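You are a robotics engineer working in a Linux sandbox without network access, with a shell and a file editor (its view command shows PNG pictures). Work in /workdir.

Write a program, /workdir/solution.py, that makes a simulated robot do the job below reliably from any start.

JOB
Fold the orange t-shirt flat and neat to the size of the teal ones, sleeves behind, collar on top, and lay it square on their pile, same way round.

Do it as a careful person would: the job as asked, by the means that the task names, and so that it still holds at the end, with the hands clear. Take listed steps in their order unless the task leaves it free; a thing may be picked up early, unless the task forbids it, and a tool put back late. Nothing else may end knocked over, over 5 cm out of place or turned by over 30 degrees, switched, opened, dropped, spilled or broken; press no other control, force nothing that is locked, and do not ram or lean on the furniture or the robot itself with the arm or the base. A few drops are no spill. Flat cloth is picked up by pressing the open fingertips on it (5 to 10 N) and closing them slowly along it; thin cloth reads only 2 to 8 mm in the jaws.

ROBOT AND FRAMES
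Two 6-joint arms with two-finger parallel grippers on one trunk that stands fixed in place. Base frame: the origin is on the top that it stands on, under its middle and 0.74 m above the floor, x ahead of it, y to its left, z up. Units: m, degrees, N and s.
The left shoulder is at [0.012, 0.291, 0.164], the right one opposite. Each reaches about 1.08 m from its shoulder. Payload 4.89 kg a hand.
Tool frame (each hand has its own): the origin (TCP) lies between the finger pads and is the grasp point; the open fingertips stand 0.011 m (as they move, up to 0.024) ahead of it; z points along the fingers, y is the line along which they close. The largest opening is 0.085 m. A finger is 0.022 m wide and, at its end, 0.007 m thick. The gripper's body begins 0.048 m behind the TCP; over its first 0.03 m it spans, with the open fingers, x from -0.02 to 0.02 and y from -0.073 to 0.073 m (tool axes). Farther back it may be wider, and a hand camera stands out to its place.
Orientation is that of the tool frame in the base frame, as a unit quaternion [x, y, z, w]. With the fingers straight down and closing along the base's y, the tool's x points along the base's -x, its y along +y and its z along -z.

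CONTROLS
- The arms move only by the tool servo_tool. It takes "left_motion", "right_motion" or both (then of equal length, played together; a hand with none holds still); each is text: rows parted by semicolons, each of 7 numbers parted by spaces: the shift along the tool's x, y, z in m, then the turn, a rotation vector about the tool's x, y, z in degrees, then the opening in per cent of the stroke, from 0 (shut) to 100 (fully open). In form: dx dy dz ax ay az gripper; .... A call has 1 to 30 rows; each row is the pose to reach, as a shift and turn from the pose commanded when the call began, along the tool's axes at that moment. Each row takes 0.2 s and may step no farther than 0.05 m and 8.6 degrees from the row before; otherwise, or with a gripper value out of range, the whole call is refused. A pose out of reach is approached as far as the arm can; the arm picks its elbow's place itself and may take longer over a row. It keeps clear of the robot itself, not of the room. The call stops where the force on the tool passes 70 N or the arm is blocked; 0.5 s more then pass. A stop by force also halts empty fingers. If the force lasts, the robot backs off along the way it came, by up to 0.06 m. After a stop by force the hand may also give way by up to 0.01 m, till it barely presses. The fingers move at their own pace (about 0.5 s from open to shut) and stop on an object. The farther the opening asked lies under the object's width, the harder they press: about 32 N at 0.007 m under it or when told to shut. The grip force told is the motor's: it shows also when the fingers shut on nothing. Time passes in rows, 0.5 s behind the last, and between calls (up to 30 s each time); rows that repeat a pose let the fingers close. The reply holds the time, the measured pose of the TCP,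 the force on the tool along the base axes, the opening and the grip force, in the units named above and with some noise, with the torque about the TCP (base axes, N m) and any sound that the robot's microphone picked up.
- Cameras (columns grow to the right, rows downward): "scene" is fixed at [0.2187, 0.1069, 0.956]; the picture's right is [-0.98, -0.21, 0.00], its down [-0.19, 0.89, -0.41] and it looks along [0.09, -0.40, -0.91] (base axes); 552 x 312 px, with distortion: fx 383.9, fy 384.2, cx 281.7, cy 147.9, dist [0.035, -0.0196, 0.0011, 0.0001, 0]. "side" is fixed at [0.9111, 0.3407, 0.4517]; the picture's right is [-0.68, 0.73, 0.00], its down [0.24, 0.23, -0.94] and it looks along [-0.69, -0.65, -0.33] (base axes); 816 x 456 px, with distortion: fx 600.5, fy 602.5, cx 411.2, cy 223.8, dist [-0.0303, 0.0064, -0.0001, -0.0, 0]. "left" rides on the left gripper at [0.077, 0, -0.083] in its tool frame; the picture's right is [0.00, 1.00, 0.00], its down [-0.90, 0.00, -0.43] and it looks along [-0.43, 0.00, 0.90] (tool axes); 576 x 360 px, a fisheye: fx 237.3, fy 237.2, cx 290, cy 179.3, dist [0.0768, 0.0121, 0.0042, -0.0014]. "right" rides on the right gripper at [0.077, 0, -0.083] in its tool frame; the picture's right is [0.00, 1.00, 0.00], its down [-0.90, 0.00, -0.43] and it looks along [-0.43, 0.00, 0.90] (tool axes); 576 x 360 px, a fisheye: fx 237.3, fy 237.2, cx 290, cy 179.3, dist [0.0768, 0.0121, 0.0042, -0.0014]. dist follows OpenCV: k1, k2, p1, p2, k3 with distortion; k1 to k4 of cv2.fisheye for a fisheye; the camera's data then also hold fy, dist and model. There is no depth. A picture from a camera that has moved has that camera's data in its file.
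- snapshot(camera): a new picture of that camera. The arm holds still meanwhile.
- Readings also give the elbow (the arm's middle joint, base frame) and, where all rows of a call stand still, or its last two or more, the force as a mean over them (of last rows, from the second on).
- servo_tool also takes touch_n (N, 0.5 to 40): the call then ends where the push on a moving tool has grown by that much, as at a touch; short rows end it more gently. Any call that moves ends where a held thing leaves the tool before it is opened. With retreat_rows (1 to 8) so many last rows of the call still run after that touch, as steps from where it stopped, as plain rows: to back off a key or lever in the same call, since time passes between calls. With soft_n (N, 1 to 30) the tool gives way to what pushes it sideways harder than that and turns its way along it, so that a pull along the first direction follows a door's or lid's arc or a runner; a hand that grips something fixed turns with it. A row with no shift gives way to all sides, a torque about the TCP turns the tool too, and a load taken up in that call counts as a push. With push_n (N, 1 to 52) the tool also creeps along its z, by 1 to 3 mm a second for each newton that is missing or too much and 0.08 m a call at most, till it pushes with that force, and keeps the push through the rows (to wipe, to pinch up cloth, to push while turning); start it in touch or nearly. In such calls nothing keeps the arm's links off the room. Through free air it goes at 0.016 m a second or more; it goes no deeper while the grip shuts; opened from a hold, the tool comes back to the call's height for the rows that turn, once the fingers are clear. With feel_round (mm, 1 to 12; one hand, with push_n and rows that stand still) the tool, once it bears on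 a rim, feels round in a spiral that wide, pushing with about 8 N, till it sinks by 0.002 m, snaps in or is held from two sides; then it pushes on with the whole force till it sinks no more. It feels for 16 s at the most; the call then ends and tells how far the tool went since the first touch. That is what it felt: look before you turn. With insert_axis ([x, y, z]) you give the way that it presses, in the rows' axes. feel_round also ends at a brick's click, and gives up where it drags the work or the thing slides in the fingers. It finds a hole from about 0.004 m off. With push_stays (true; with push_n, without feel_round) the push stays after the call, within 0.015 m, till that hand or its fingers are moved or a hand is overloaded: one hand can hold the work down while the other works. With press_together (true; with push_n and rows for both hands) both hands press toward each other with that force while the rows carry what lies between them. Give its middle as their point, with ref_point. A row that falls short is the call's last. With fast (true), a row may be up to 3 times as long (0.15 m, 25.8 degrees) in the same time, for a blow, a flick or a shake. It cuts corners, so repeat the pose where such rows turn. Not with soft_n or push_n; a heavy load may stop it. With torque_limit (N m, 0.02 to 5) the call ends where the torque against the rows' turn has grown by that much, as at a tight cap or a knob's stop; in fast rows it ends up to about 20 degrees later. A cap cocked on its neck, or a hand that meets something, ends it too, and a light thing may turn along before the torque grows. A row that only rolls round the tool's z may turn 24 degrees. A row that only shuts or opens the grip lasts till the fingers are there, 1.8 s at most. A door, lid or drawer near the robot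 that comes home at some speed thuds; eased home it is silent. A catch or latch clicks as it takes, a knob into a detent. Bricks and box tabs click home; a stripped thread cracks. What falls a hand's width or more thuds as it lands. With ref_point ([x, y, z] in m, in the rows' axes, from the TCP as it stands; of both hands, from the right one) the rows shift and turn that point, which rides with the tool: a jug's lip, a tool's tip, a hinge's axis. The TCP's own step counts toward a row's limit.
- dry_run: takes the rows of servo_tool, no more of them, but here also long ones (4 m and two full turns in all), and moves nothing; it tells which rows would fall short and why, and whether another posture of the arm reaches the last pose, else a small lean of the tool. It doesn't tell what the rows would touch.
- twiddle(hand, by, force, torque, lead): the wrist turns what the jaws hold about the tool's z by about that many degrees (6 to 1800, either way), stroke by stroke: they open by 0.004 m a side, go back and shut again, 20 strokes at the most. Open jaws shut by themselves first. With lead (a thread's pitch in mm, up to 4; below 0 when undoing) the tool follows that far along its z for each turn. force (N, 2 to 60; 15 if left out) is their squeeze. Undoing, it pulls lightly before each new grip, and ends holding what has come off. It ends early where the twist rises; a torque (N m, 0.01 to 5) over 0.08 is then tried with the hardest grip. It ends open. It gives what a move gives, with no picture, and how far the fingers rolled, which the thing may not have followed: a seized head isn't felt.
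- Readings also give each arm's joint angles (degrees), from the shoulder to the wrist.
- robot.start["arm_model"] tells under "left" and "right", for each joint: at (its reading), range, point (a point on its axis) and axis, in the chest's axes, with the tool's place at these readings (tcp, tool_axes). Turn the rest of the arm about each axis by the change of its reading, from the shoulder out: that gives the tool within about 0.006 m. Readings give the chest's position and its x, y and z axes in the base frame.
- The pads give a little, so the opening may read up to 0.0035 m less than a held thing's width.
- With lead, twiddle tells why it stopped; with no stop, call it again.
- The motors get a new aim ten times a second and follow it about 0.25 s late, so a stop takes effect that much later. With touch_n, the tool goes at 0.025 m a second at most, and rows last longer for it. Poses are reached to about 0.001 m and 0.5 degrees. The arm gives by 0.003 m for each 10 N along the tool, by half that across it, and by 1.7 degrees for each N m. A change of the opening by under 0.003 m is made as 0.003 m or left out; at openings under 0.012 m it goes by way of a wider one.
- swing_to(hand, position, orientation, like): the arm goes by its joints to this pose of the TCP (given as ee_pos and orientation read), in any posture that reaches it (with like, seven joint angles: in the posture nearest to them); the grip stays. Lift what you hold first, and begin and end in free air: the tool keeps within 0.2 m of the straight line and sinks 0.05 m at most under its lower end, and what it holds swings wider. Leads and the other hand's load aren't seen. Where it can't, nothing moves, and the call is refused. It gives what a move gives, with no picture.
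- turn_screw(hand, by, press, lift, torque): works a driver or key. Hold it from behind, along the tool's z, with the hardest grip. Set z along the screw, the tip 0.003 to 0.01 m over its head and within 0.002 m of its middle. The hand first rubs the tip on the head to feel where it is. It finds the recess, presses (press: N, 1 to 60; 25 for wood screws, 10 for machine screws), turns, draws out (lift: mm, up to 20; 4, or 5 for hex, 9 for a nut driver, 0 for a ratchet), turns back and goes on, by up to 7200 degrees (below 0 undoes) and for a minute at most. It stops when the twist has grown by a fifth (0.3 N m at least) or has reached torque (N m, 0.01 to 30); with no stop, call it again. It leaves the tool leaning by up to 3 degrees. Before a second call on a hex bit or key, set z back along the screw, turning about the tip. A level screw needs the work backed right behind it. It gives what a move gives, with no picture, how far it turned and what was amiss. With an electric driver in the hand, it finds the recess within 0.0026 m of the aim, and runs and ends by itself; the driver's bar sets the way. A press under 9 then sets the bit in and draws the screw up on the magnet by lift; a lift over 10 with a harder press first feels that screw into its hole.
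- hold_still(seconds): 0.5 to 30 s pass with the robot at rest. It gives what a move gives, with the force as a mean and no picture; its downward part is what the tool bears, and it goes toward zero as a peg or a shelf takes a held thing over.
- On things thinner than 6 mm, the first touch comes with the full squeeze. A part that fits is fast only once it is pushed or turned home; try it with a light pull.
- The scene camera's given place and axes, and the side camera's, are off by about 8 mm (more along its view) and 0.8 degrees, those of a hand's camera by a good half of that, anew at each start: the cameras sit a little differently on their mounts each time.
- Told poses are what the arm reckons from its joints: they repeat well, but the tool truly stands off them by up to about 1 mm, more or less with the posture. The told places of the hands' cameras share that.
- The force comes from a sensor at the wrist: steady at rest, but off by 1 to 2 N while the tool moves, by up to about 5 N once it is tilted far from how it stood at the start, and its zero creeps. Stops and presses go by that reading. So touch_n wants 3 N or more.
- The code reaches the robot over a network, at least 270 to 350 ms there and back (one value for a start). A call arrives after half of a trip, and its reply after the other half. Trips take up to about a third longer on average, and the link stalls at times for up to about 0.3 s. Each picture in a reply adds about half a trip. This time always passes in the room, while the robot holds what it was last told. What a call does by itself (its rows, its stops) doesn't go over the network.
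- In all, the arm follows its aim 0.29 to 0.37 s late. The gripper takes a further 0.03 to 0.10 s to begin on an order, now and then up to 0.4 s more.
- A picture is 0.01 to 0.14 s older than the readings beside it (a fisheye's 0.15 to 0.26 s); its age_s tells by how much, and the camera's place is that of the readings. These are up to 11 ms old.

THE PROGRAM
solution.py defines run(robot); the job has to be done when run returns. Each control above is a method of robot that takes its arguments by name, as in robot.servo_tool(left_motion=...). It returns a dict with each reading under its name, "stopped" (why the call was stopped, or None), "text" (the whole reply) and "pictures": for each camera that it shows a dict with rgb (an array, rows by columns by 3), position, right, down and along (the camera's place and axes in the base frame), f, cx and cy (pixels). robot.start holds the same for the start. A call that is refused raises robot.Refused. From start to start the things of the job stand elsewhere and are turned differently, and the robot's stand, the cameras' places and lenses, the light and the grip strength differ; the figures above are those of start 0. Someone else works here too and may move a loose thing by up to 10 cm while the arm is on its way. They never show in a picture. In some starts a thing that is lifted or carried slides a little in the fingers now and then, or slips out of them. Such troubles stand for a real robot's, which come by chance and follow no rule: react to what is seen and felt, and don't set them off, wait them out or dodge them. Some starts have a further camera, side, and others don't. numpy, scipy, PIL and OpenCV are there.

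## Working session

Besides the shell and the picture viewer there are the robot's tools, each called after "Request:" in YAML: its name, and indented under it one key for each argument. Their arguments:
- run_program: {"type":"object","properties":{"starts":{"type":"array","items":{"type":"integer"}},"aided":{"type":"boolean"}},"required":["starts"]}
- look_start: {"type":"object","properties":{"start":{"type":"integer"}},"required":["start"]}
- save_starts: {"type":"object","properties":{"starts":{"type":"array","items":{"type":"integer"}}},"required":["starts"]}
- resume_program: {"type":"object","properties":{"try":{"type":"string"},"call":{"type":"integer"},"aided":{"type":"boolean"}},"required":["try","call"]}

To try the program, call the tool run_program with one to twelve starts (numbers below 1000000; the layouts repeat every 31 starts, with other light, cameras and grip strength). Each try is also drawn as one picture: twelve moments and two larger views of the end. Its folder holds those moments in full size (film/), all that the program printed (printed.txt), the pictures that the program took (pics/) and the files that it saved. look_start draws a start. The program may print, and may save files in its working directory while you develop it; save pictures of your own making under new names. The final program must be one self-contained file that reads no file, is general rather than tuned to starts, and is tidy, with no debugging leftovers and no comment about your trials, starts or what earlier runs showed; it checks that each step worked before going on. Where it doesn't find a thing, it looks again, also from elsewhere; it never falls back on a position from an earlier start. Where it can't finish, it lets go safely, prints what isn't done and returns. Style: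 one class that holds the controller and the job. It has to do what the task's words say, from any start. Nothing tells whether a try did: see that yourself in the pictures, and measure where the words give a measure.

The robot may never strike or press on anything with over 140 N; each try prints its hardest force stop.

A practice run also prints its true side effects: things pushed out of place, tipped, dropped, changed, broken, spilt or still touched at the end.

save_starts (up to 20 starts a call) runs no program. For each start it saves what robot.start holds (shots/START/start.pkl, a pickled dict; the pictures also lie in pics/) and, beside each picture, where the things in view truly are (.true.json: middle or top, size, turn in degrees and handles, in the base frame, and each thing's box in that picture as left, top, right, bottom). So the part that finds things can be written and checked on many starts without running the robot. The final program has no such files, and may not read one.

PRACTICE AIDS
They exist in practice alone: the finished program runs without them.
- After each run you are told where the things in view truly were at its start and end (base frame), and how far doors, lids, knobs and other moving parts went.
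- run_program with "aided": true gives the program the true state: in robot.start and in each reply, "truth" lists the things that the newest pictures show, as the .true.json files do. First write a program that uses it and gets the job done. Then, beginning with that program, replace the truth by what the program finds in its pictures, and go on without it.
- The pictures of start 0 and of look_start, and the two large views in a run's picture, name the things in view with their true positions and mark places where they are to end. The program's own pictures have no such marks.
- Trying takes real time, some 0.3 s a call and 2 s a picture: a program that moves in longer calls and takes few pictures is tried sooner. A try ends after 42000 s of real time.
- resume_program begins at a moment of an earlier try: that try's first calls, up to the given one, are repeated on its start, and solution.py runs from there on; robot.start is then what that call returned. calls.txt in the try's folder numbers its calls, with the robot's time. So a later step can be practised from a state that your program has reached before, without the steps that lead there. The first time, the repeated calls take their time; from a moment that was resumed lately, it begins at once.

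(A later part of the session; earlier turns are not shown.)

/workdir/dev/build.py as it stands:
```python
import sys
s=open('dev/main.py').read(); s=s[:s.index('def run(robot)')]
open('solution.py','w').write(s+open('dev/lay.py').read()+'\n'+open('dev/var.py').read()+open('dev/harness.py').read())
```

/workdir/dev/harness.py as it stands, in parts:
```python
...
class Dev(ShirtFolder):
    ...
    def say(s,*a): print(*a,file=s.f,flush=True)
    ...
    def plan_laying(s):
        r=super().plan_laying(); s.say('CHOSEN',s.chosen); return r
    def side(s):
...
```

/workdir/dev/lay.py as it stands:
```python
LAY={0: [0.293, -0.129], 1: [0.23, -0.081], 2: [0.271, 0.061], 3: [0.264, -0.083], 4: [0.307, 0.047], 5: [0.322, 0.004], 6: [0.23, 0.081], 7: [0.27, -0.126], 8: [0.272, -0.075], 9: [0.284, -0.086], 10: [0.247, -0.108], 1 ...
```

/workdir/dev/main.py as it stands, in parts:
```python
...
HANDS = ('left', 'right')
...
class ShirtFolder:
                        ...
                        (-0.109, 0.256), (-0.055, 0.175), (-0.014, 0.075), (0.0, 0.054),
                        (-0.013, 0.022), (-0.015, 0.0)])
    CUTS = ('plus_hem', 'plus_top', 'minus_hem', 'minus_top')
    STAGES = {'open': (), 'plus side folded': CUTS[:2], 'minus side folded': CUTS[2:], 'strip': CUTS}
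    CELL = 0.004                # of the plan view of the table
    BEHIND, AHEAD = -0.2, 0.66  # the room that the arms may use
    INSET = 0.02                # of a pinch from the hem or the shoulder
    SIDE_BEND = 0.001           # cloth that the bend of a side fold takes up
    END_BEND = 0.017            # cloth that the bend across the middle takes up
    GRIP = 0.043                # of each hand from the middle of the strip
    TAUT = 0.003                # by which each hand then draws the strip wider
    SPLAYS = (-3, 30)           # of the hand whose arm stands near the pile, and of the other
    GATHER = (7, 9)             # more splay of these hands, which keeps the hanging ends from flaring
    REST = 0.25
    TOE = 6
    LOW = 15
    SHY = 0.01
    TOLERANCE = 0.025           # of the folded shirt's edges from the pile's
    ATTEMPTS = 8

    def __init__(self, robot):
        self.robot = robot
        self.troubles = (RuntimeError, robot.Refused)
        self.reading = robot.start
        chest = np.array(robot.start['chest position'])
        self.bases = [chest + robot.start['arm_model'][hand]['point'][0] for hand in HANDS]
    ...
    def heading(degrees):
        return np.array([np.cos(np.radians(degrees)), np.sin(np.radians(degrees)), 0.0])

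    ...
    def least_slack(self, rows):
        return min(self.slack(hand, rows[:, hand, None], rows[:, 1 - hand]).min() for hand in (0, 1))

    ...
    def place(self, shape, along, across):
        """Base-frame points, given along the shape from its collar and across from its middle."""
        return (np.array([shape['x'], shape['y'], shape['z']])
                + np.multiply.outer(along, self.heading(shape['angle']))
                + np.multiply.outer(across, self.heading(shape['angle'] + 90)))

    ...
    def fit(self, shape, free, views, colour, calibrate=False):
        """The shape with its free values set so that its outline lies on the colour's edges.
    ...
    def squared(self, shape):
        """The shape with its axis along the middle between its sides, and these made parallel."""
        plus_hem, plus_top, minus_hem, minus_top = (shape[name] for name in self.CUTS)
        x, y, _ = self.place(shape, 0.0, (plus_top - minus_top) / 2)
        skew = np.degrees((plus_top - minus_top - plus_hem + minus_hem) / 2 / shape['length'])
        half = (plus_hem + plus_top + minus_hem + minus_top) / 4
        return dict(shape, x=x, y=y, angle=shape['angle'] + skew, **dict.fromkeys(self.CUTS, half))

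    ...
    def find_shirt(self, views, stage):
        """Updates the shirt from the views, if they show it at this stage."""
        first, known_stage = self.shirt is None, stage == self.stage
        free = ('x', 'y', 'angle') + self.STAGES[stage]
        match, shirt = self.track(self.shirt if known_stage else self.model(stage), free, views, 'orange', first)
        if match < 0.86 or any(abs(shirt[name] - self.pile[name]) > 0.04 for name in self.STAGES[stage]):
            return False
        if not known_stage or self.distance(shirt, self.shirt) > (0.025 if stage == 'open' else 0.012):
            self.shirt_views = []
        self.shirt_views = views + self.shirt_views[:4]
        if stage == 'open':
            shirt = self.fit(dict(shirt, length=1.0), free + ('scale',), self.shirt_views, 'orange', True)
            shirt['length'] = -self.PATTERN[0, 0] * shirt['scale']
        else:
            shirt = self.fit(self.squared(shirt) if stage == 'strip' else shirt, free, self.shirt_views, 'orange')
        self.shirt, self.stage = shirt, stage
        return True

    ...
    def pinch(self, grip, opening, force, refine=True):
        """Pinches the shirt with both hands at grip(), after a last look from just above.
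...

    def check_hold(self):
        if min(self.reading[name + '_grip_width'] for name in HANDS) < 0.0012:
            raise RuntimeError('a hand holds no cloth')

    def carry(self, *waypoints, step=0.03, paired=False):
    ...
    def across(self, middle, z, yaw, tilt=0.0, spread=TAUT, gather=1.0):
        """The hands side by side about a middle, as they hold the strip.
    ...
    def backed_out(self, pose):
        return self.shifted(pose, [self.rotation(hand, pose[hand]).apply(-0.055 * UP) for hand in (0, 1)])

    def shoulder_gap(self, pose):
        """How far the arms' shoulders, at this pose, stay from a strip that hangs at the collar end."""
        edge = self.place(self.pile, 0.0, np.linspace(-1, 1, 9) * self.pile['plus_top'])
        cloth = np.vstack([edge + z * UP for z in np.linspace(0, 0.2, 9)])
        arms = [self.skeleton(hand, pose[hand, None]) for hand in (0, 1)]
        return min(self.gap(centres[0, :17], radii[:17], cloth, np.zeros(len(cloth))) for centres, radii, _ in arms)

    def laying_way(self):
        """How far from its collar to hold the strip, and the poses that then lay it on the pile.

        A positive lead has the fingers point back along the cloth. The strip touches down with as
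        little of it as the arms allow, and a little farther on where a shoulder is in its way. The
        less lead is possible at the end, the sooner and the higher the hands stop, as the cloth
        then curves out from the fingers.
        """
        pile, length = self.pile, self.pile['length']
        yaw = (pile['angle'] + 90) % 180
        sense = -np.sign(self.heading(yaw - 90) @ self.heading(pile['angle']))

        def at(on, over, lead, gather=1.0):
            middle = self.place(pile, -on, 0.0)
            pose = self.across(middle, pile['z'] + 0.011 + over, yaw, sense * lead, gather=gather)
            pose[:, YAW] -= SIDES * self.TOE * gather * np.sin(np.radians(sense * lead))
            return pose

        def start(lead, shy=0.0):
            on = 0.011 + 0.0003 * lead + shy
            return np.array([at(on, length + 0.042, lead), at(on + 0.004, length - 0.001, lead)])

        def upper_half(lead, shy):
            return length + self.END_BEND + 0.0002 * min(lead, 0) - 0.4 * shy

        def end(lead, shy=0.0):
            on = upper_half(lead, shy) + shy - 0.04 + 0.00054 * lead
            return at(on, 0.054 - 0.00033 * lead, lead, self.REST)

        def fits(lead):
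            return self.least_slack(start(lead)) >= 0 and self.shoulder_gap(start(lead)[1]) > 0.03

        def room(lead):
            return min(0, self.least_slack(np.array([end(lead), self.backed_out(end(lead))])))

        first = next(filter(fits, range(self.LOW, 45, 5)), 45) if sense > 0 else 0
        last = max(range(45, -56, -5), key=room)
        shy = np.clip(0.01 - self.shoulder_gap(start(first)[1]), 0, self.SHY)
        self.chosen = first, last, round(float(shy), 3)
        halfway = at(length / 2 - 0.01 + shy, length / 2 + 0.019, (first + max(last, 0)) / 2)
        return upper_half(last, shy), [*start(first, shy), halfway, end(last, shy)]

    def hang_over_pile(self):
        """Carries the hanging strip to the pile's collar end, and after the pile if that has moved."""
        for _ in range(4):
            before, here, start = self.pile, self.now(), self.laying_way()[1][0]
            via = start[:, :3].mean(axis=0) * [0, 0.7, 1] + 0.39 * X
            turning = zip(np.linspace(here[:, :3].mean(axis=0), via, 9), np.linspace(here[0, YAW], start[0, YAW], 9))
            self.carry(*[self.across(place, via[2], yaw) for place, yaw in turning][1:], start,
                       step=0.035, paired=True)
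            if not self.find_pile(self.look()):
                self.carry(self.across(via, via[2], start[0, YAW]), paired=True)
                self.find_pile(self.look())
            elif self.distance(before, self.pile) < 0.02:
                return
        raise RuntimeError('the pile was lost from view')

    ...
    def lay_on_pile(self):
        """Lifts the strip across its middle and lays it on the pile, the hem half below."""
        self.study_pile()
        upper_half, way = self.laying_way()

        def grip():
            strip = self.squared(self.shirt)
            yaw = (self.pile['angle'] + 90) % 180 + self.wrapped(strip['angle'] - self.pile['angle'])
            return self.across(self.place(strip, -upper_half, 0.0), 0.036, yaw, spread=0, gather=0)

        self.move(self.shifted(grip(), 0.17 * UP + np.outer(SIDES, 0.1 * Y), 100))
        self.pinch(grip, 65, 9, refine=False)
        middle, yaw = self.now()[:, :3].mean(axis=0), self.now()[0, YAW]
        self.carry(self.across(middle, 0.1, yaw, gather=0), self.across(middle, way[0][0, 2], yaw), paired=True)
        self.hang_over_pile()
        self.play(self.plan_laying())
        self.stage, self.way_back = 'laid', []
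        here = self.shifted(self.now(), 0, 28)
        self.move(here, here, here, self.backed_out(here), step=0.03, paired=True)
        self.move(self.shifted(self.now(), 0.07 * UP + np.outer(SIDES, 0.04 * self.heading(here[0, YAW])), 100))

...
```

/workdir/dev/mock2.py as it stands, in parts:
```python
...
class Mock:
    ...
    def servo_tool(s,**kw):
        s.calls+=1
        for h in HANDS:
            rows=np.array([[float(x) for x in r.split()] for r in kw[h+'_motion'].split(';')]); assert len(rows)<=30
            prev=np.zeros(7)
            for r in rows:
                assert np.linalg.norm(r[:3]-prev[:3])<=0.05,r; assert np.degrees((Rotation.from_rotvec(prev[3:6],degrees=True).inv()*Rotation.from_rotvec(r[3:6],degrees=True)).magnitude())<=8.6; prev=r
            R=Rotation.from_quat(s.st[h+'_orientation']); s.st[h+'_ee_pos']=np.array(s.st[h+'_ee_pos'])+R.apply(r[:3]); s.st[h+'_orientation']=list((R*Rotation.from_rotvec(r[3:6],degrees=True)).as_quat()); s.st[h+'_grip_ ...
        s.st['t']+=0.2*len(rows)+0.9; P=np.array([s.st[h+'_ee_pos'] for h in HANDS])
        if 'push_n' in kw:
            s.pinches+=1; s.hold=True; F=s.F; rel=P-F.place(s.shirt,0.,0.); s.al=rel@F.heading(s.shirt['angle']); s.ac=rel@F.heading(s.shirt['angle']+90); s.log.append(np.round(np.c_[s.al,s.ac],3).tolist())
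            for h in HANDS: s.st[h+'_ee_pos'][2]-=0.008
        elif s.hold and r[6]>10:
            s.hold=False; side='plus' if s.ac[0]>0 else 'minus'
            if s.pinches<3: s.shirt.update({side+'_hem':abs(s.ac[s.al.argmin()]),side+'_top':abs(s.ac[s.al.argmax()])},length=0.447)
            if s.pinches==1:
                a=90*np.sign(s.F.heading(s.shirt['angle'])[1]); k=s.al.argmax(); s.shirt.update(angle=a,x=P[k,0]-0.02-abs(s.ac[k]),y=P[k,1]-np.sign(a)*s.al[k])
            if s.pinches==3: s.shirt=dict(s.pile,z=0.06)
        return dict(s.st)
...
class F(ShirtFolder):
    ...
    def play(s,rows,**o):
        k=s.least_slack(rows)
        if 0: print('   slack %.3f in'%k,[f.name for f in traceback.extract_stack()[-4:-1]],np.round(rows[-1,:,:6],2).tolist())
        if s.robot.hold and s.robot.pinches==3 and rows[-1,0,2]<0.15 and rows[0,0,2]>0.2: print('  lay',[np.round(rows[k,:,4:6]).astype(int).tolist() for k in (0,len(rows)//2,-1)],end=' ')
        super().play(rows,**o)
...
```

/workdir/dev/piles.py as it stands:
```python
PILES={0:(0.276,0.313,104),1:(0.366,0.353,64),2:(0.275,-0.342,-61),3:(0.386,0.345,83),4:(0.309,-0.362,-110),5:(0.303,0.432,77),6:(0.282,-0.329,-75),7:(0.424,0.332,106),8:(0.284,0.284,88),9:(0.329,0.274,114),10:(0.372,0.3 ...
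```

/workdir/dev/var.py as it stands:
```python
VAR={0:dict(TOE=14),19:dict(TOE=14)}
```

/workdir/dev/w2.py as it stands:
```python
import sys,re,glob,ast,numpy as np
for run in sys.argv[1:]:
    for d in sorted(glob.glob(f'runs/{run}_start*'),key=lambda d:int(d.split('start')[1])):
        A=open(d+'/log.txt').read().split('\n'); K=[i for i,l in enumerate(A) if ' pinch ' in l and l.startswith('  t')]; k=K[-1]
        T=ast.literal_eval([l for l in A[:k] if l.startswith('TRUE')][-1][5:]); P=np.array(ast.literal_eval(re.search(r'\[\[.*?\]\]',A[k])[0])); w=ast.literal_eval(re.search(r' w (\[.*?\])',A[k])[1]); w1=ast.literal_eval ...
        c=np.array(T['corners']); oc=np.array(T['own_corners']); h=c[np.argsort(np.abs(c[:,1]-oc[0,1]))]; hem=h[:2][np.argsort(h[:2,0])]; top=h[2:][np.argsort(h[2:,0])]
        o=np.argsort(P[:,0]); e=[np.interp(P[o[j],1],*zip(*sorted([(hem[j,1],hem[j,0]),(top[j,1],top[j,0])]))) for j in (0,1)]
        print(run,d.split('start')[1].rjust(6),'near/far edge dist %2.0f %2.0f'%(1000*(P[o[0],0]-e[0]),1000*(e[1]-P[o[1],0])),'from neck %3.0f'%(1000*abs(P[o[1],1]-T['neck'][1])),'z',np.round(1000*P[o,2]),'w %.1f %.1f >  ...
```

Request:
run_program:
  starts: [77500,78666,79808,80946,82103,83252,84390,85530,86688,87841,88972,90121]
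  aided: true

```text
start 77500: the program ran to its end; ended at 102 s after 50 calls; force stops 0; side effects: none; picture: runs/024_start77500/film.png
truly, at the start (base frame, m): orange t-shirt middle [0.293, -0.129, 0.002], its own corners (two of the hem, then the upper outer ends) [[0.388, 0.14, 0.002], [0.068, 0.047, 0.002], [0.083, -0.309, 0.003], [0.567, -0.168, 0.003]], the middle of its top edge [0.349, -0.324, 0.002], 100% lying open; folded teal t-shirt middle [0.276, 0.313, 0.031], turned 104.0 degrees; folded teal t-shirt middle [0.274, 0.315, 0.01], turned 101.0 degrees
truly, at the end (base frame, m): orange t-shirt middle [0.286, 0.319, 0.057], its own corners (two of the hem, then the upper outer ends) [[0.208, 0.261, 0.044], [0.207, 0.341, 0.057], [0.239, 0.269, 0.069], [0.221, 0.331, 0.055]], the middle of its top edge [0.18, 0.304, 0.047], 28% lying open; folded teal t-shirt middle [0.276, 0.313, 0.031], turned 104.0 degrees; folded teal t-shirt middle [0.274, 0.315, 0.01], turned 101.0 degrees
The shirt lies folded on the pile.

start 78666: the program ran to its end; ended at 105 s after 50 calls; force stops 0; side effects: none; picture: runs/024_start78666/film.png
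truly, at the start (base frame, m): orange t-shirt middle [0.234, -0.113, 0.002], its own corners (two of the hem, then the upper outer ends) [[0.414, 0.108, 0.002], [0.082, 0.128, 0.002], [-0.025, -0.212, 0.003], [0.478, -0.243, 0.003]], the middle of its top edge [0.221, -0.315, 0.002], 100% lying open
truly, at the end (base frame, m): orange t-shirt middle [0.29, 0.33, 0.058], its own corners (two of the hem, then the upper outer ends) [[0.212, 0.314, 0.056], [0.211, 0.36, 0.05], [0.225, 0.303, 0.073], [0.247, 0.328, 0.046]], the middle of its top edge [0.189, 0.333, 0.044], 26% lying open; folded teal t-shirt middle [0.269, 0.324, 0.031], turned 91.0 degrees; folded teal t-shirt middle [0.27, 0.333, 0.01], turned 88.0 degrees
The shirt lies folded on the pile.

start 79808: the program ran to its end; ended at 104 s after 51 calls; force stops 0; side effects: none; picture: runs/024_start79808/film.png
truly, at the start (base frame, m): orange t-shirt middle [0.319, -0.108, 0.002], its own corners (two of the hem, then the upper outer ends) [[0.499, 0.113, 0.002], [0.166, 0.133, 0.002], [0.06, -0.208, 0.003], [0.564, -0.237, 0.003]], the middle of its top edge [0.307, -0.311, 0.002], 100% lying open
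truly, at the end (base frame, m): orange t-shirt middle [0.298, 0.307, 0.057], its own corners (two of the hem, then the upper outer ends) [[0.21, 0.298, 0.052], [0.238, 0.364, 0.049], [0.233, 0.296, 0.076], [0.239, 0.354, 0.052]], the middle of its top edge [0.2, 0.354, 0.047], 28% lying open; folded teal t-shirt middle [0.289, 0.316, 0.031], turned 62.0 degrees; folded teal t-shirt middle [0.296, 0.318, 0.01], turned 59.0 degrees
The shirt lies folded on the pile.

start 80946: the program ran to its end; ended at 112 s after 53 calls; force stops 0; side effects: none; picture: runs/024_start80946/film.png
truly, at the start (base frame, m): orange t-shirt middle [0.322, 0.004, 0.002], its own corners (two of the hem, then the upper outer ends) [[0.497, 0.229, 0.002], [0.164, 0.242, 0.002], [0.065, -0.1, 0.002], [0.568, -0.118, 0.002]], the middle of its top edge [0.314, -0.199, 0.002], 100% lying open; folded teal t-shirt middle [0.303, 0.432, 0.031], turned 77.0 degrees; folded teal t-shirt middle [0.307, 0.442, 0.01], turned 74.0 degrees
truly, at the end (base frame, m): orange t-shirt middle [0.312, 0.425, 0.057], its own corners (two of the hem, then the upper outer ends) [[0.23, 0.434, 0.049], [0.237, 0.468, 0.052], [0.247, 0.4, 0.072], [0.262, 0.474, 0.059]], the middle of its top edge [0.203, 0.449, 0.043], 28% lying open; folded teal t-shirt middle [0.304, 0.432, 0.031], turned 77.0 degrees; folded teal t-shirt middle [0.307, 0.442, 0.01], turned 74.0 degrees
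The shirt lies folded on the pile.

start 82103: the program ran to its end; ended at 110 s after 50 calls; force stops 0; side effects: none; picture: runs/024_start82103/film.png
truly, at the start (base frame, m): orange t-shirt middle [0.317, -0.014, 0.002], its own corners (two of the hem, then the upper outer ends) [[0.513, 0.193, 0.002], [0.183, 0.237, 0.002], [0.052, -0.094, 0.003], [0.552, -0.161, 0.003]], the middle of its top edge [0.29, -0.215, 0.002], 100% lying open; folded teal t-shirt middle [0.305, 0.378, 0.031], turned 108.0 degrees; folded teal t-shirt middle [0.303, 0.383, 0.01], turned 106.0 degrees
truly, at the end (base frame, m): orange t-shirt middle [0.317, 0.381, 0.055], its own corners (two of the hem, then the upper outer ends) [[0.239, 0.344, 0.056], [0.229, 0.376, 0.054], [0.284, 0.314, 0.062], [0.262, 0.408, 0.051]], the middle of its top edge [0.206, 0.361, 0.043], 28% lying open; folded teal t-shirt middle [0.305, 0.378, 0.031], turned 108.0 degrees; folded teal t-shirt middle [0.303, 0.383, 0.01], turned 106.0 degrees
The shirt lies folded on the pile.

start 83252: the program ran to its end; ended at 110 s after 51 calls; force stops 0; side effects: none; picture: runs/024_start83252/film.png
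truly, at the start (base frame, m): orange t-shirt middle [0.236, -0.086, 0.002], its own corners (two of the hem, then the upper outer ends) [[0.439, 0.114, 0.002], [0.111, 0.17, 0.002], [-0.032, -0.157, 0.003], [0.465, -0.241, 0.003]], the middle of its top edge [0.202, -0.286, 0.002], 100% lying open; folded teal t-shirt middle [0.307, 0.355, 0.031], turned 69.0 degrees
truly, at the end (base frame, m): orange t-shirt middle [0.317, 0.347, 0.058], its own corners (two of the hem, then the upper outer ends) [[0.211, 0.345, 0.048], [0.254, 0.407, 0.059], [0.25, 0.332, 0.071], [0.277, 0.391, 0.051]], the middle of its top edge [0.215, 0.387, 0.043], 29% lying open; folded teal t-shirt middle [0.307, 0.355, 0.031], turned 69.0 degrees; folded teal t-shirt middle [0.312, 0.359, 0.01], turned 67.0 degrees
The shirt lies folded on the pile.

start 84390: the program ran to its end; ended at 97 s after 50 calls; force stops 0; side effects: none; picture: runs/024_start84390/film.png
truly, at the start (base frame, m): orange t-shirt middle [0.272, -0.075, 0.002], its own corners (two of the hem, then the upper outer ends) [[0.444, 0.152, 0.002], [0.111, 0.161, 0.002], [0.017, -0.183, 0.003], [0.521, -0.196, 0.003]], the middle of its top edge [0.267, -0.278, 0.002], 100% lying open; folded teal t-shirt middle [0.283, 0.284, 0.031], turned 88.0 degrees; folded teal t-shirt middle [0.285, 0.295, 0.01], turned 86.0 degrees
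truly, at the end (base frame, m): orange t-shirt middle [0.297, 0.282, 0.055], its own corners (two of the hem, then the upper outer ends) [[0.197, 0.253, 0.05], [0.212, 0.316, 0.051], [0.248, 0.227, 0.062], [0.255, 0.304, 0.063]], the middle of its top edge [0.184, 0.292, 0.043], 28% lying open; folded teal t-shirt middle [0.283, 0.284, 0.031], turned 88.0 degrees; folded teal t-shirt middle [0.285, 0.295, 0.01], turned 86.0 degrees
The shirt lies folded on the pile.

start 85530: the program ran to its end; ended at 112 s after 50 calls; force stops 0; side effects: none; picture: runs/024_start85530/film.png
truly, at the start (base frame, m): orange t-shirt middle [0.23, -0.081, 0.002], its own corners (two of the hem, then the upper outer ends) [[0.44, 0.112, 0.002], [0.114, 0.179, 0.002], [-0.041, -0.142, 0.003], [0.453, -0.244, 0.003]], the middle of its top edge [0.189, -0.28, 0.002], 100% lying open; folded teal t-shirt middle [0.366, 0.353, 0.031], turned 64.0 degrees; folded teal t-shirt middle [0.373, 0.355, 0.01], turned 61.0 degrees
truly, at the end (base frame, m): orange t-shirt middle [0.38, 0.347, 0.057], its own corners (two of the hem, then the upper outer ends) [[0.301, 0.364, 0.055], [0.334, 0.407, 0.065], [0.314, 0.313, 0.073], [0.344, 0.381, 0.047]], the middle of its top edge [0.287, 0.403, 0.043], 27% lying open; folded teal t-shirt middle [0.366, 0.353, 0.031], turned 64.0 degrees; folded teal t-shirt middle [0.373, 0.355, 0.01], turned 61.0 degrees
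The shirt lies folded on the pile.

start 86688: the program ran to its end; ended at 110 s after 50 calls; force stops 0; side effects: none; picture: runs/024_start86688/film.png
truly, at the start (base frame, m): orange t-shirt middle [0.233, -0.099, 0.002], its own corners (two of the hem, then the upper outer ends) [[0.433, 0.104, 0.002], [0.104, 0.155, 0.002], [-0.034, -0.173, 0.003], [0.465, -0.251, 0.003]], the middle of its top edge [0.202, -0.299, 0.002], 100% lying open; folded teal t-shirt middle [0.356, 0.303, 0.031], turned 80.0 degrees; folded teal t-shirt middle [0.36, 0.316, 0.01], turned 77.0 degrees
truly, at the end (base frame, m): orange t-shirt middle [0.368, 0.302, 0.056], its own corners (two of the hem, then the upper outer ends) [[0.269, 0.302, 0.048], [0.286, 0.351, 0.049], [0.314, 0.251, 0.066], [0.327, 0.307, 0.046]], the middle of its top edge [0.258, 0.325, 0.043], 27% lying open; folded teal t-shirt middle [0.356, 0.303, 0.031], turned 80.0 degrees; folded teal t-shirt middle [0.36, 0.316, 0.01], turned 77.0 degrees
The shirt lies folded on the pile.

start 87841: the program ran to its end; ended at 111 s after 53 calls; force stops 0; side effects: none; picture: runs/024_start87841/film.png
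truly, at the start (base frame, m): orange t-shirt middle [0.296, 0.041, 0.002], its own corners (two of the hem, then the upper outer ends) [[0.455, 0.278, 0.002], [0.123, 0.267, 0.002], [0.048, -0.082, 0.003], [0.552, -0.066, 0.003]], the middle of its top edge [0.303, -0.162, 0.002], 100% lying open; folded teal t-shirt middle [0.396, 0.45, 0.031], turned 109.0 degrees; folded teal t-shirt middle [0.394, 0.456, 0.01], turned 107.0 degrees
truly, at the end (base frame, m): orange t-shirt middle [0.409, 0.458, 0.056], its own corners (two of the hem, then the upper outer ends) [[0.338, 0.41, 0.049], [0.33, 0.463, 0.054], [0.375, 0.392, 0.069], [0.342, 0.476, 0.06]], the middle of its top edge [0.299, 0.425, 0.043], 28% lying open; folded teal t-shirt middle [0.396, 0.45, 0.031], turned 109.0 degrees; folded teal t-shirt middle [0.394, 0.456, 0.01], turned 107.0 degrees
The shirt lies folded on the pile.

start 88972: the program ran to its end; ended at 123 s after 60 calls; force stops 0; side effects: none; picture: runs/024_start88972/film.png
truly, at the start (base frame, m): orange t-shirt middle [0.271, 0.061, 0.002], its own corners (two of the hem, then the upper outer ends) [[0.094, -0.162, 0.002], [0.427, -0.178, 0.002], [0.529, 0.164, 0.003], [0.025, 0.186, 0.002]], the middle of its top edge [0.281, 0.264, 0.002], 100% lying open; folded teal t-shirt middle [0.275, -0.342, 0.031], turned -61.0 degrees; folded teal t-shirt middle [0.278, -0.353, 0.01], turned -64.0 degrees
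truly, at the end (base frame, m): orange t-shirt middle [0.263, -0.35, 0.057], its own corners (two of the hem, then the upper outer ends) [[0.308, -0.277, 0.048], [0.33, -0.325, 0.053], [0.272, -0.279, 0.061], [0.318, -0.354, 0.055]], the middle of its top edge [0.365, -0.293, 0.043], 28% lying open; folded teal t-shirt middle [0.275, -0.342, 0.031], turned -61.0 degrees; folded teal t-shirt middle [0.278, -0.353, 0.01], turned -64.0 degrees
A step failed: the shirt no longer lies as it did
The shirt lies folded on the pile.

start 90121: the program ran to its end; ended at 109 s after 50 calls; force stops 0; side effects: none; picture: runs/024_start90121/film.png
truly, at the start (base frame, m): orange t-shirt middle [0.307, 0.047, 0.002], its own corners (two of the hem, then the upper outer ends) [[0.147, -0.189, 0.002], [0.48, -0.18, 0.002], [0.556, 0.169, 0.003], [0.051, 0.155, 0.003]], the middle of its top edge [0.301, 0.25, 0.002], 100% lying open; folded teal t-shirt middle [0.309, -0.362, 0.031], turned -110.0 degrees; folded teal t-shirt middle [0.304, -0.366, 0.01], turned -113.0 degrees
truly, at the end (base frame, m): orange t-shirt middle [0.292, -0.357, 0.057], its own corners (two of the hem, then the upper outer ends) [[0.368, -0.366, 0.046], [0.357, -0.422, 0.047], [0.346, -0.313, 0.054], [0.322, -0.428, 0.061]], the middle of its top edge [0.404, -0.401, 0.043], 27% lying open; folded teal t-shirt middle [0.309, -0.362, 0.031], turned -110.0 degrees; folded teal t-shirt middle [0.304, -0.366, 0.01], turned -113.0 degrees
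The shirt lies folded on the pile.
```

```bash
cd /workdir; python dev/w2.py 024 | cut -c1-95; python dev/meas.py 024
```

```text
024  77500 near/far edge dist 44 43 from neck 221 z [28. 30.] w 8.1 7.8 > 7.8 6.7 yaw 178 splay
024  78666 near/far edge dist 45 48 from neck 217 z [28. 30.] w 8.1 7.2 > 7.5 6.7 yaw 178 splay
024  79808 near/far edge dist 42 46 from neck 218 z [29. 30.] w 7.6 8.0 > 6.9 7.6 yaw 178 splay
024  80946 near/far edge dist 44 48 from neck 220 z [28. 29.] w 8.1 8.3 > 7.5 8.1 yaw 180 splay
024  82103 near/far edge dist 41 43 from neck 218 z [29. 30.] w 8.4 8.0 > 7.2 7.2 yaw 180 splay
024  83252 near/far edge dist 41 47 from neck 218 z [29. 29.] w 7.7 8.0 > 6.7 7.7 yaw 179 splay
024  84390 near/far edge dist 44 45 from neck 219 z [28. 29.] w 7.9 7.3 > 7.3 6.4 yaw 178 splay
024  85530 near/far edge dist 43 44 from neck 214 z [28. 30.] w 8.0 8.3 > 7.1 8.0 yaw 177 splay
024  86688 near/far edge dist 47 41 from neck 220 z [28. 30.] w 7.9 7.2 > 7.6 6.8 yaw 178 splay
024  87841 near/far edge dist 45 45 from neck 219 z [28. 30.] w 8.4 8.0 > 7.6 6.8 yaw 180 splay
024  88972 near/far edge dist 47 33 from neck 214 z [30. 28.] w 8.0 7.2 > 7.2 7.2 yaw 181 splay
024  90121 near/far edge dist 42 24 from neck 210 z [29. 28.] w 7.7 7.7 > 7.7 7.7 yaw 181 splay
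 77500 L0  u -122 107 v -103  94 size 223x198 an -4 W 174 189 195 fill 86 z82 neck 95 -14 (45, 45, 0.0) TOE:14
 78666 L19 u -127  98 v -121  82 size 225x201 an -3 W 179 192 201 fill 84 z87 neck 80 -10 (45, 45, 0.007) TOE:14
 79808 L14 u -122 104 v  -91 105 size 225x195 an -4 W 177 192 193 fill 87 z83 neck 96 8 (45, 45, 0.0) 
 80946 L5  u -119 119 v  -97 102 size 238x199 an  0 W 176 189 197 fill 88 z80 neck 102 6 (45, 45, 0.0) 
 82103 L15 u -122 103 v  -95  91 size 225x186 an -1 W 164 176 183 fill 88 z73 neck 99 -14 (45, 35, 0.0) 
 83252 L17 u -112 118 v -101  97 size 227x199 an -2 W 178 180 194 fill 87 z81 neck 97 3 (45, 45, 0.0) 
 84390 L8  u -116 112 v  -91  94 size 223x186 an -3 W 165 176 184 fill 88 z81 neck 99 -5 (40, 45, 0.0) 
 85530 L1  u -117 110 v  -93  92 size 227x184 an -0 W 177 181 183 fill 90 z81 neck 93 -10 (15, 45, 0.0) 
 86688 L12 u -120 118 v  -99  98 size 238x197 an  0 W 176 187 197 fill 86 z75 neck 100 -5 (20, 45, 0.0) 
 87841 L18 u -116 114 v -103  87 size 227x190 an -2 W 168 180 188 fill 88 z79 neck 100 -8 (15, 5, 0.0) 
 88972 L2  u -126 113 v  -99  84 size 239x183 an  0 W 165 177 179 fill 91 z84 neck 102 -1 (0, -50, 0.0) 
 90121 L4  u -121 114 v  -95  87 size 234x182 an -1 W 163 175 181 fill 89 z89 neck 103 -4 (0, -30, 0.0) 
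mean [-120.  111.  -99.   93.  229.  192.   -2.  172.  183.  190.   88.]
```

View /workdir/dev/a.png

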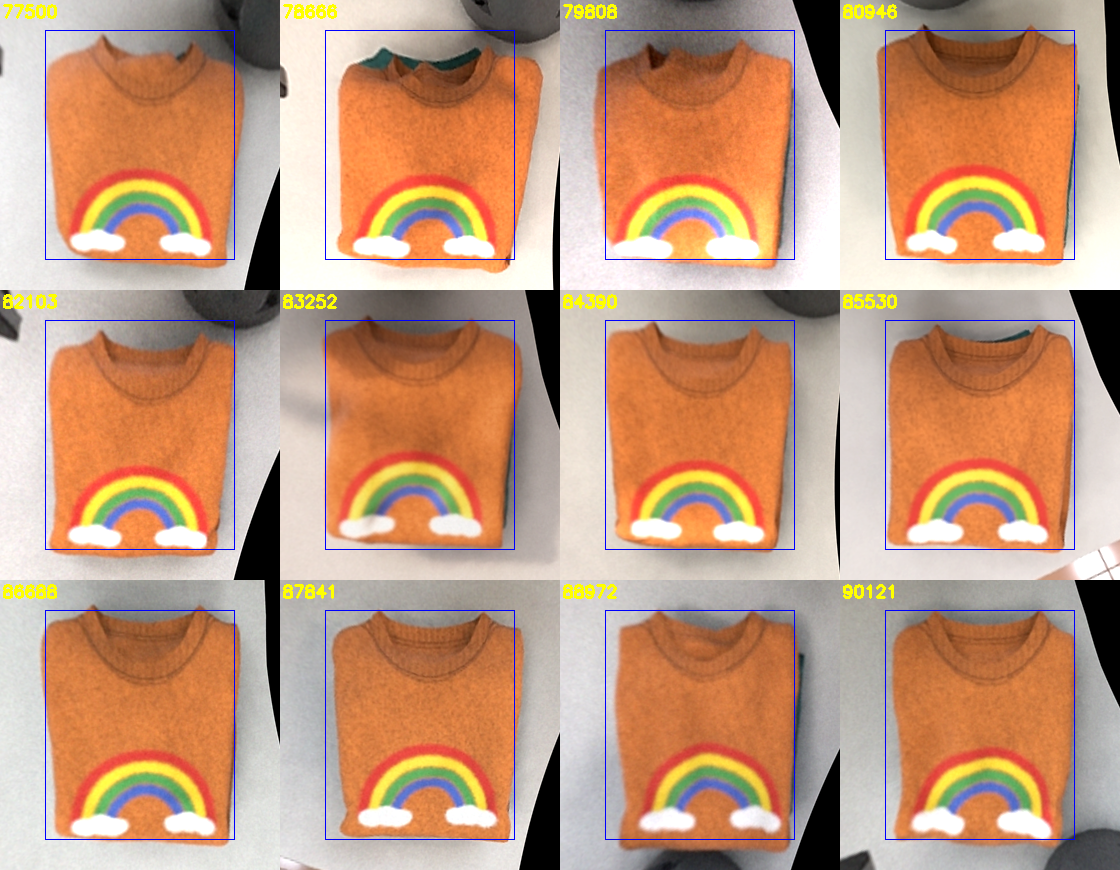

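```bash
cd /workdir && grep "  t" runs/024_start78666/log.txt | tail -7 | cut -c1-200; python - <<'E'
import glob,cv2,numpy as np
rows=[]
for d in ('024_start78666','018_start63290','024_start77500'):
    R=sorted(glob.glob(f'runs/{d}/pics/*_right.png')); L=sorted(glob.glob(f'runs/{d}/pics/*_left.png')); F=sorted(glob.glob(f'runs/{d}/film/*.png'))
    ims=[cv2.imread(f)[0:300,88:488] for f in (L[-3],R[-3])]; f=cv2.imread(F[9]); ims.append(cv2.resize(f[int(f.shape[0]*.3):,:f.shape[1]//2],(400,300)))
    im=np.hstack(ims); cv2.putText(im,d+' '+F[9][-7:],(5,20),0,0.7,(0,255,255),2); rows.append(im)
cv2.imwrite('dev/a.png',np.vstack(rows))
E
```

```text
  t82.3 pinch [[0.341, -0.079, 0.028, 177.703, 0.55, 1.157], [0.42, -0.082, 0.03, -2.362, 0.038, 29.906]] w [0.0081, 0.0072] F [[-0.3, -0.3, 9.1], [3.6, 0.2, 7.6]]
  t85.4 carry [[0.333, -0.079, 0.304, 177.496, -0.546, 4.001], [0.424, -0.082, 0.304, -2.867, -0.206, 38.796]] w [0.0075, 0.0067] F [[0.3, -0.4, -0.5], [3.3, 0.6, -3.0]]
  t91.2 carry [[0.189, 0.37, 0.307, 80.468, 44.977, 4.569], [0.189, 0.278, 0.307, -79.814, 45.179, 38.304]] w [0.0072, 0.0064] F [[-2.8, -4.0, 0.0], [3.9, 1.2, -4.1]]
  t95.8 lay_on_pile [[0.39, 0.37, 0.078, 87.166, 45.318, -1.628], [0.388, 0.279, 0.078, -87.444, 45.258, 33.077]] w [0.0072, 0.0064] F [[-3.7, -3.4, 0.7], [2.1, 0.5, -3.6]]
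  t98.4 lay_on_pile [[0.428, 0.367, 0.117, 87.104, 45.064, -1.696], [0.422, 0.25, 0.111, -87.51, 45.145, 33.24]] w [0.0244, 0.0244] F [[-3.9, -3.0, -0.7], [3.5, -0.4, -4.1]]
  t99.8 lay_on_pile [[0.43, 0.407, 0.188, 87.169, 45.106, -1.631], [0.42, 0.21, 0.182, -87.709, 45.159, 32.964]] w [0.0853, 0.0853] F [[-3.4, -2.9, -0.2], [2.9, -0.6, -3.4]]
  t102.3 view_pile [[0.36, 0.3, 0.26, 89.838, 0.0, -0.162], [0.42, -0.094, 0.261, -89.838, -0.081, 0.243]] w [0.0853, 0.0853] F [[-0.2, -0.4, -0.3], [0.8, -0.4, -0.7]]
```

View /workdir/dev/a.png

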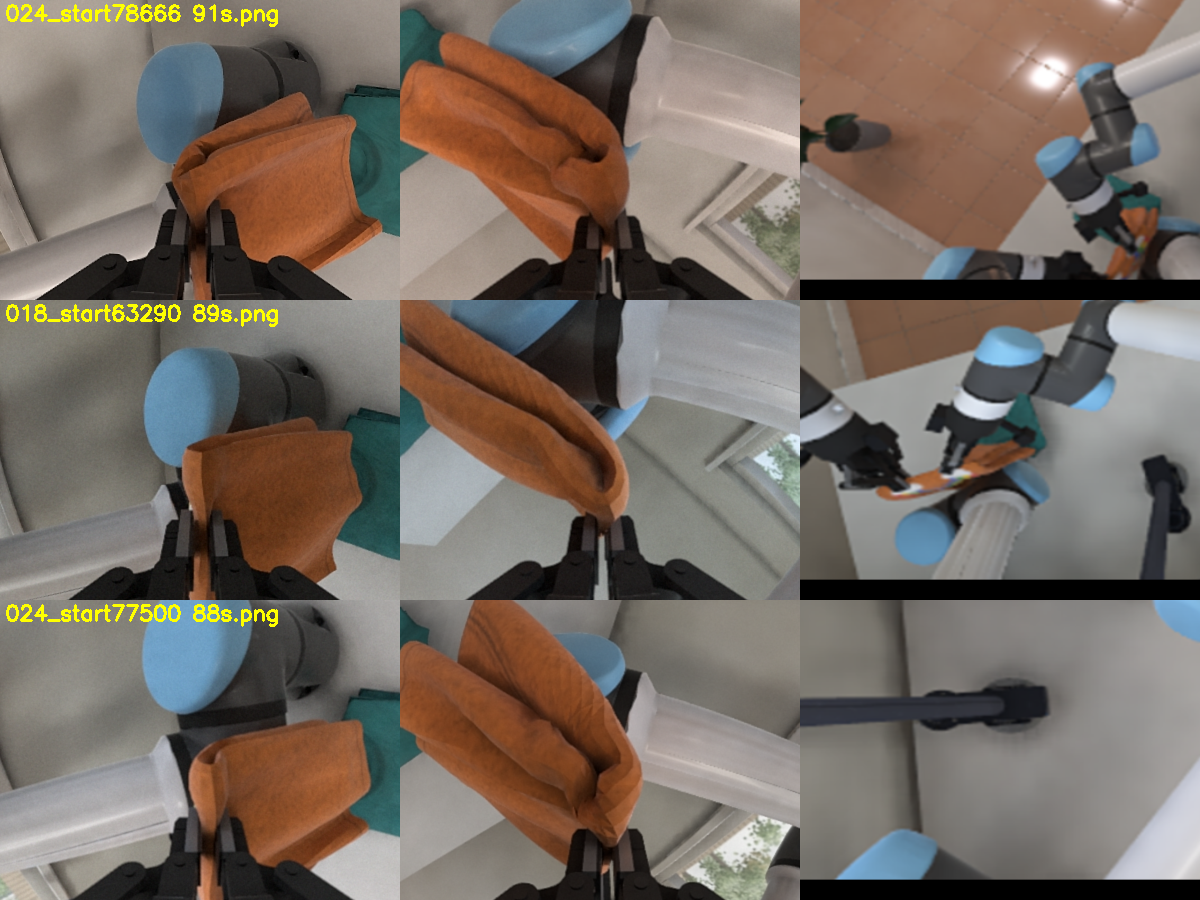

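```bash
cd /workdir && cp dev/main.py dev/main_v24.py && python - <<'E'
s=open('dev/main.py').read()
def rep(a,b):
    global s
    assert s.count(a)==1,(a,s.count(a)); s=s.replace(a,b)
a=s.index("    REST = 0.25"); b=s.index("    TOLERANCE =")
s=s[:a]+"    ONE_LAYER, TWO_LAYERS = 0.0012, 0.005   # least that the jaws read on so much cloth\n"+s[b:]
rep("END_BEND = 0.017","END_BEND = 0.015")
a=s.index("    def laying_way(self):"); b=s.index("    def hang_over_pile")
s=s[:a]+'''    def laying_way(self):
        """How far from its collar to hold the strip, and the poses that then lay it on the pile.

        A positive lead has the fingers point back along the cloth. The collar end touches down with
        as little lead as keeps the arms out of its way. The less lead they allow at the other end,
        the sooner and the higher they stop, as the cloth then curves out from the fingers.
        """
        pile, length = self.pile, self.pile['length']
        yaw = (pile['angle'] + 90) % 180
        sense = -np.sign(self.heading(yaw - 90) @ self.heading(pile['angle']))
        off_centre = -0.003 * np.sign(pile['y']) * self.heading(yaw)

        def at(on, over, lead, gather=1.0):
            middle = self.place(pile, -on, 0.0) + off_centre
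            return self.across(middle, pile['z'] + 0.011 + over, yaw, sense * lead, gather=gather)

        def start(lead):
            on = 0.011 + 0.0003 * lead
            return np.array([at(on, length + 0.042, lead), at(on + 0.004, length - 0.001, lead)])

        def upper_half(lead):
            return length + self.END_BEND + 0.0002 * min(lead, 0)

        def end(lead):
            return at(upper_half(lead) - 0.039 + 0.00054 * lead, 0.054 - 0.00033 * lead, lead, gather=0.25)

        def fits(lead):
            return self.least_slack(start(lead)) >= 0 and self.shoulder_gap(start(lead)[1]) > 0.03

        def room(lead):
            return min(0, self.least_slack(np.array([end(lead), self.backed_out(end(lead))])))

        first = next(filter(fits, range(15, 45, 5)), 45) if sense > 0 else 0
        last = max(range(45, -56, -5), key=room)
        halfway = at(length / 2 - 0.01, length / 2 + 0.019, (first + max(last, 0)) / 2)
        return upper_half(last), [*start(first), halfway, end(last)]

'''+s[b:]
rep("""        if match < 0.86 or any(""","""        if stage == 'strip':
            shirt = self.squared(shirt)
        if match < 0.86 or any(""")
rep("self.fit(self.squared(shirt) if stage == 'strip' else shirt, free,","self.fit(shirt, free,")
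rep("""    def check_hold(self):
        if min(self.reading[name + '_grip_width'] for name in HANDS) < 0.0012:
            raise RuntimeError('a hand holds no cloth')
""","""    def check_hold(self, least=ONE_LAYER):
        if min(self.reading[name + '_grip_width'] for name in HANDS) < least:
            raise RuntimeError('a hand holds too little cloth')
""")
rep("""        self.pinch(grip, 65, 9, refine=False)
""","""        self.pinch(grip, 65, 9, refine=False)
        self.check_hold(self.TWO_LAYERS)
""")
open('dev/main.py','w').write(s)
h=open('dev/harness.py').read()
h=h.replace("s.say('CHOSEN',s.chosen)","s.say('CHOSEN',int(r[0,0,4]),int(r[-1,0,4]))")
open('dev/harness.py','w').write(h)
E
echo 'VAR={}' > dev/var.py; grep -n "LOW\|TOE\|SHY\|chosen" dev/main.py; python dev/mock2.py 0 2 9 19 && python dev/build.py; python -c "
for L,k in zip((0,19,0,19,14,15,9,10,16,7,6,11),range(3000,3500,37)): print(L+31*k,end=',')"
```

```text
A step failed: a hand holds too little cloth
A step failed: the pile was not found
93000,94166,95294,96460,97602,98750,99891,101039,102192,103330,104476,105628,Traceback (most recent call last):
  File "/workdir/dev/main.py", line 811, in fold
    expected = steps[self.stage]()
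  File "/workdir/dev/main.py", line 755, in lay_on_pile
    self.study_pile()
    ~~~~~~~~~~~~~~~^^
  File "/workdir/dev/main.py", line 556, in study_pile
    raise RuntimeError('the pile was not found')
RuntimeError: the pile was not found

During handling of the above exception, another exception occurred:

Traceback (most recent call last):
  File "/workdir/dev/mock2.py", line 62, in <module>
    try: f.do_job(); e='ok'
         ~~~~~~~~^^
  File "/workdir/dev/main.py", line 824, in do_job
    self.fold()
    ~~~~~~~~~^^
  File "/workdir/dev/main.py", line 814, in fold
    self.let_go()
    ~~~~~~~~~~~^^
  File "/workdir/dev/main.py", line 601, in let_go
    self.play(self.subdivide(way_back, 0.048))
    ~~~~~~~~~^^^^^^^^^^^^^^^^^^^^^^^^^^^^^^^^^
  File "/workdir/dev/mock2.py", line 55, in play
    k=s.least_slack(rows)
  File "/workdir/dev/main.py", line 164, in least_slack
    return min(self.slack(hand, rows[:, hand, None], rows[:, 1 - hand]).min() for hand in (0, 1))
  File "/workdir/dev/main.py", line 164, in <genexpr>
    return min(self.slack(hand, rows[:, hand, None], rows[:, 1 - hand]).min() for hand in (0, 1))
                                ~~~~^^^^^^^^^^^^^^^
IndexError: too many indices for array: array is 1-dimensional, but 2 were indexed
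```

```bash
cd /workdir && sed -i 's/max(r\[6\]\*0.00085,0.0032)/max(r[6]*0.00085,0.0062)/; /k=s.least_slack(rows)$/d; /if 0: print/d' dev/mock2.py && sed -i 's/if s.robot.hold and s.robot.pinches==3 and/if len(rows) and s.robot.hold and s.robot.pinches==3 and/' dev/mock2.py && python dev/mock2.py 0 2 9 19 && python dev/build.py && echo built
```

```text
  lay [[[45, 4], [45, 39]], [[45, 4], [45, 39]], [[45, -1], [45, 32]]] The shirt lies folded on the pile.
0 ok t 67 calls 25 snaps 22 cpu 8
  lay [[[0, 39], [0, 4]], [[12, 33], [12, 3]], [[50, 32], [50, -1]]] The shirt lies folded on the pile.
2 ok t 67 calls 25 snaps 22 cpu 7
  lay [[[35, 4], [35, 39]], [[38, 4], [38, 39]], [[40, -1], [40, 32]]] The shirt lies folded on the pile.
9 ok t 66 calls 25 snaps 22 cpu 7
  lay [[[45, 4], [45, 39]], [[45, 3], [45, 38]], [[45, -1], [45, 32]]] The shirt lies folded on the pile.
19 ok t 67 calls 25 snaps 22 cpu 8
built
```

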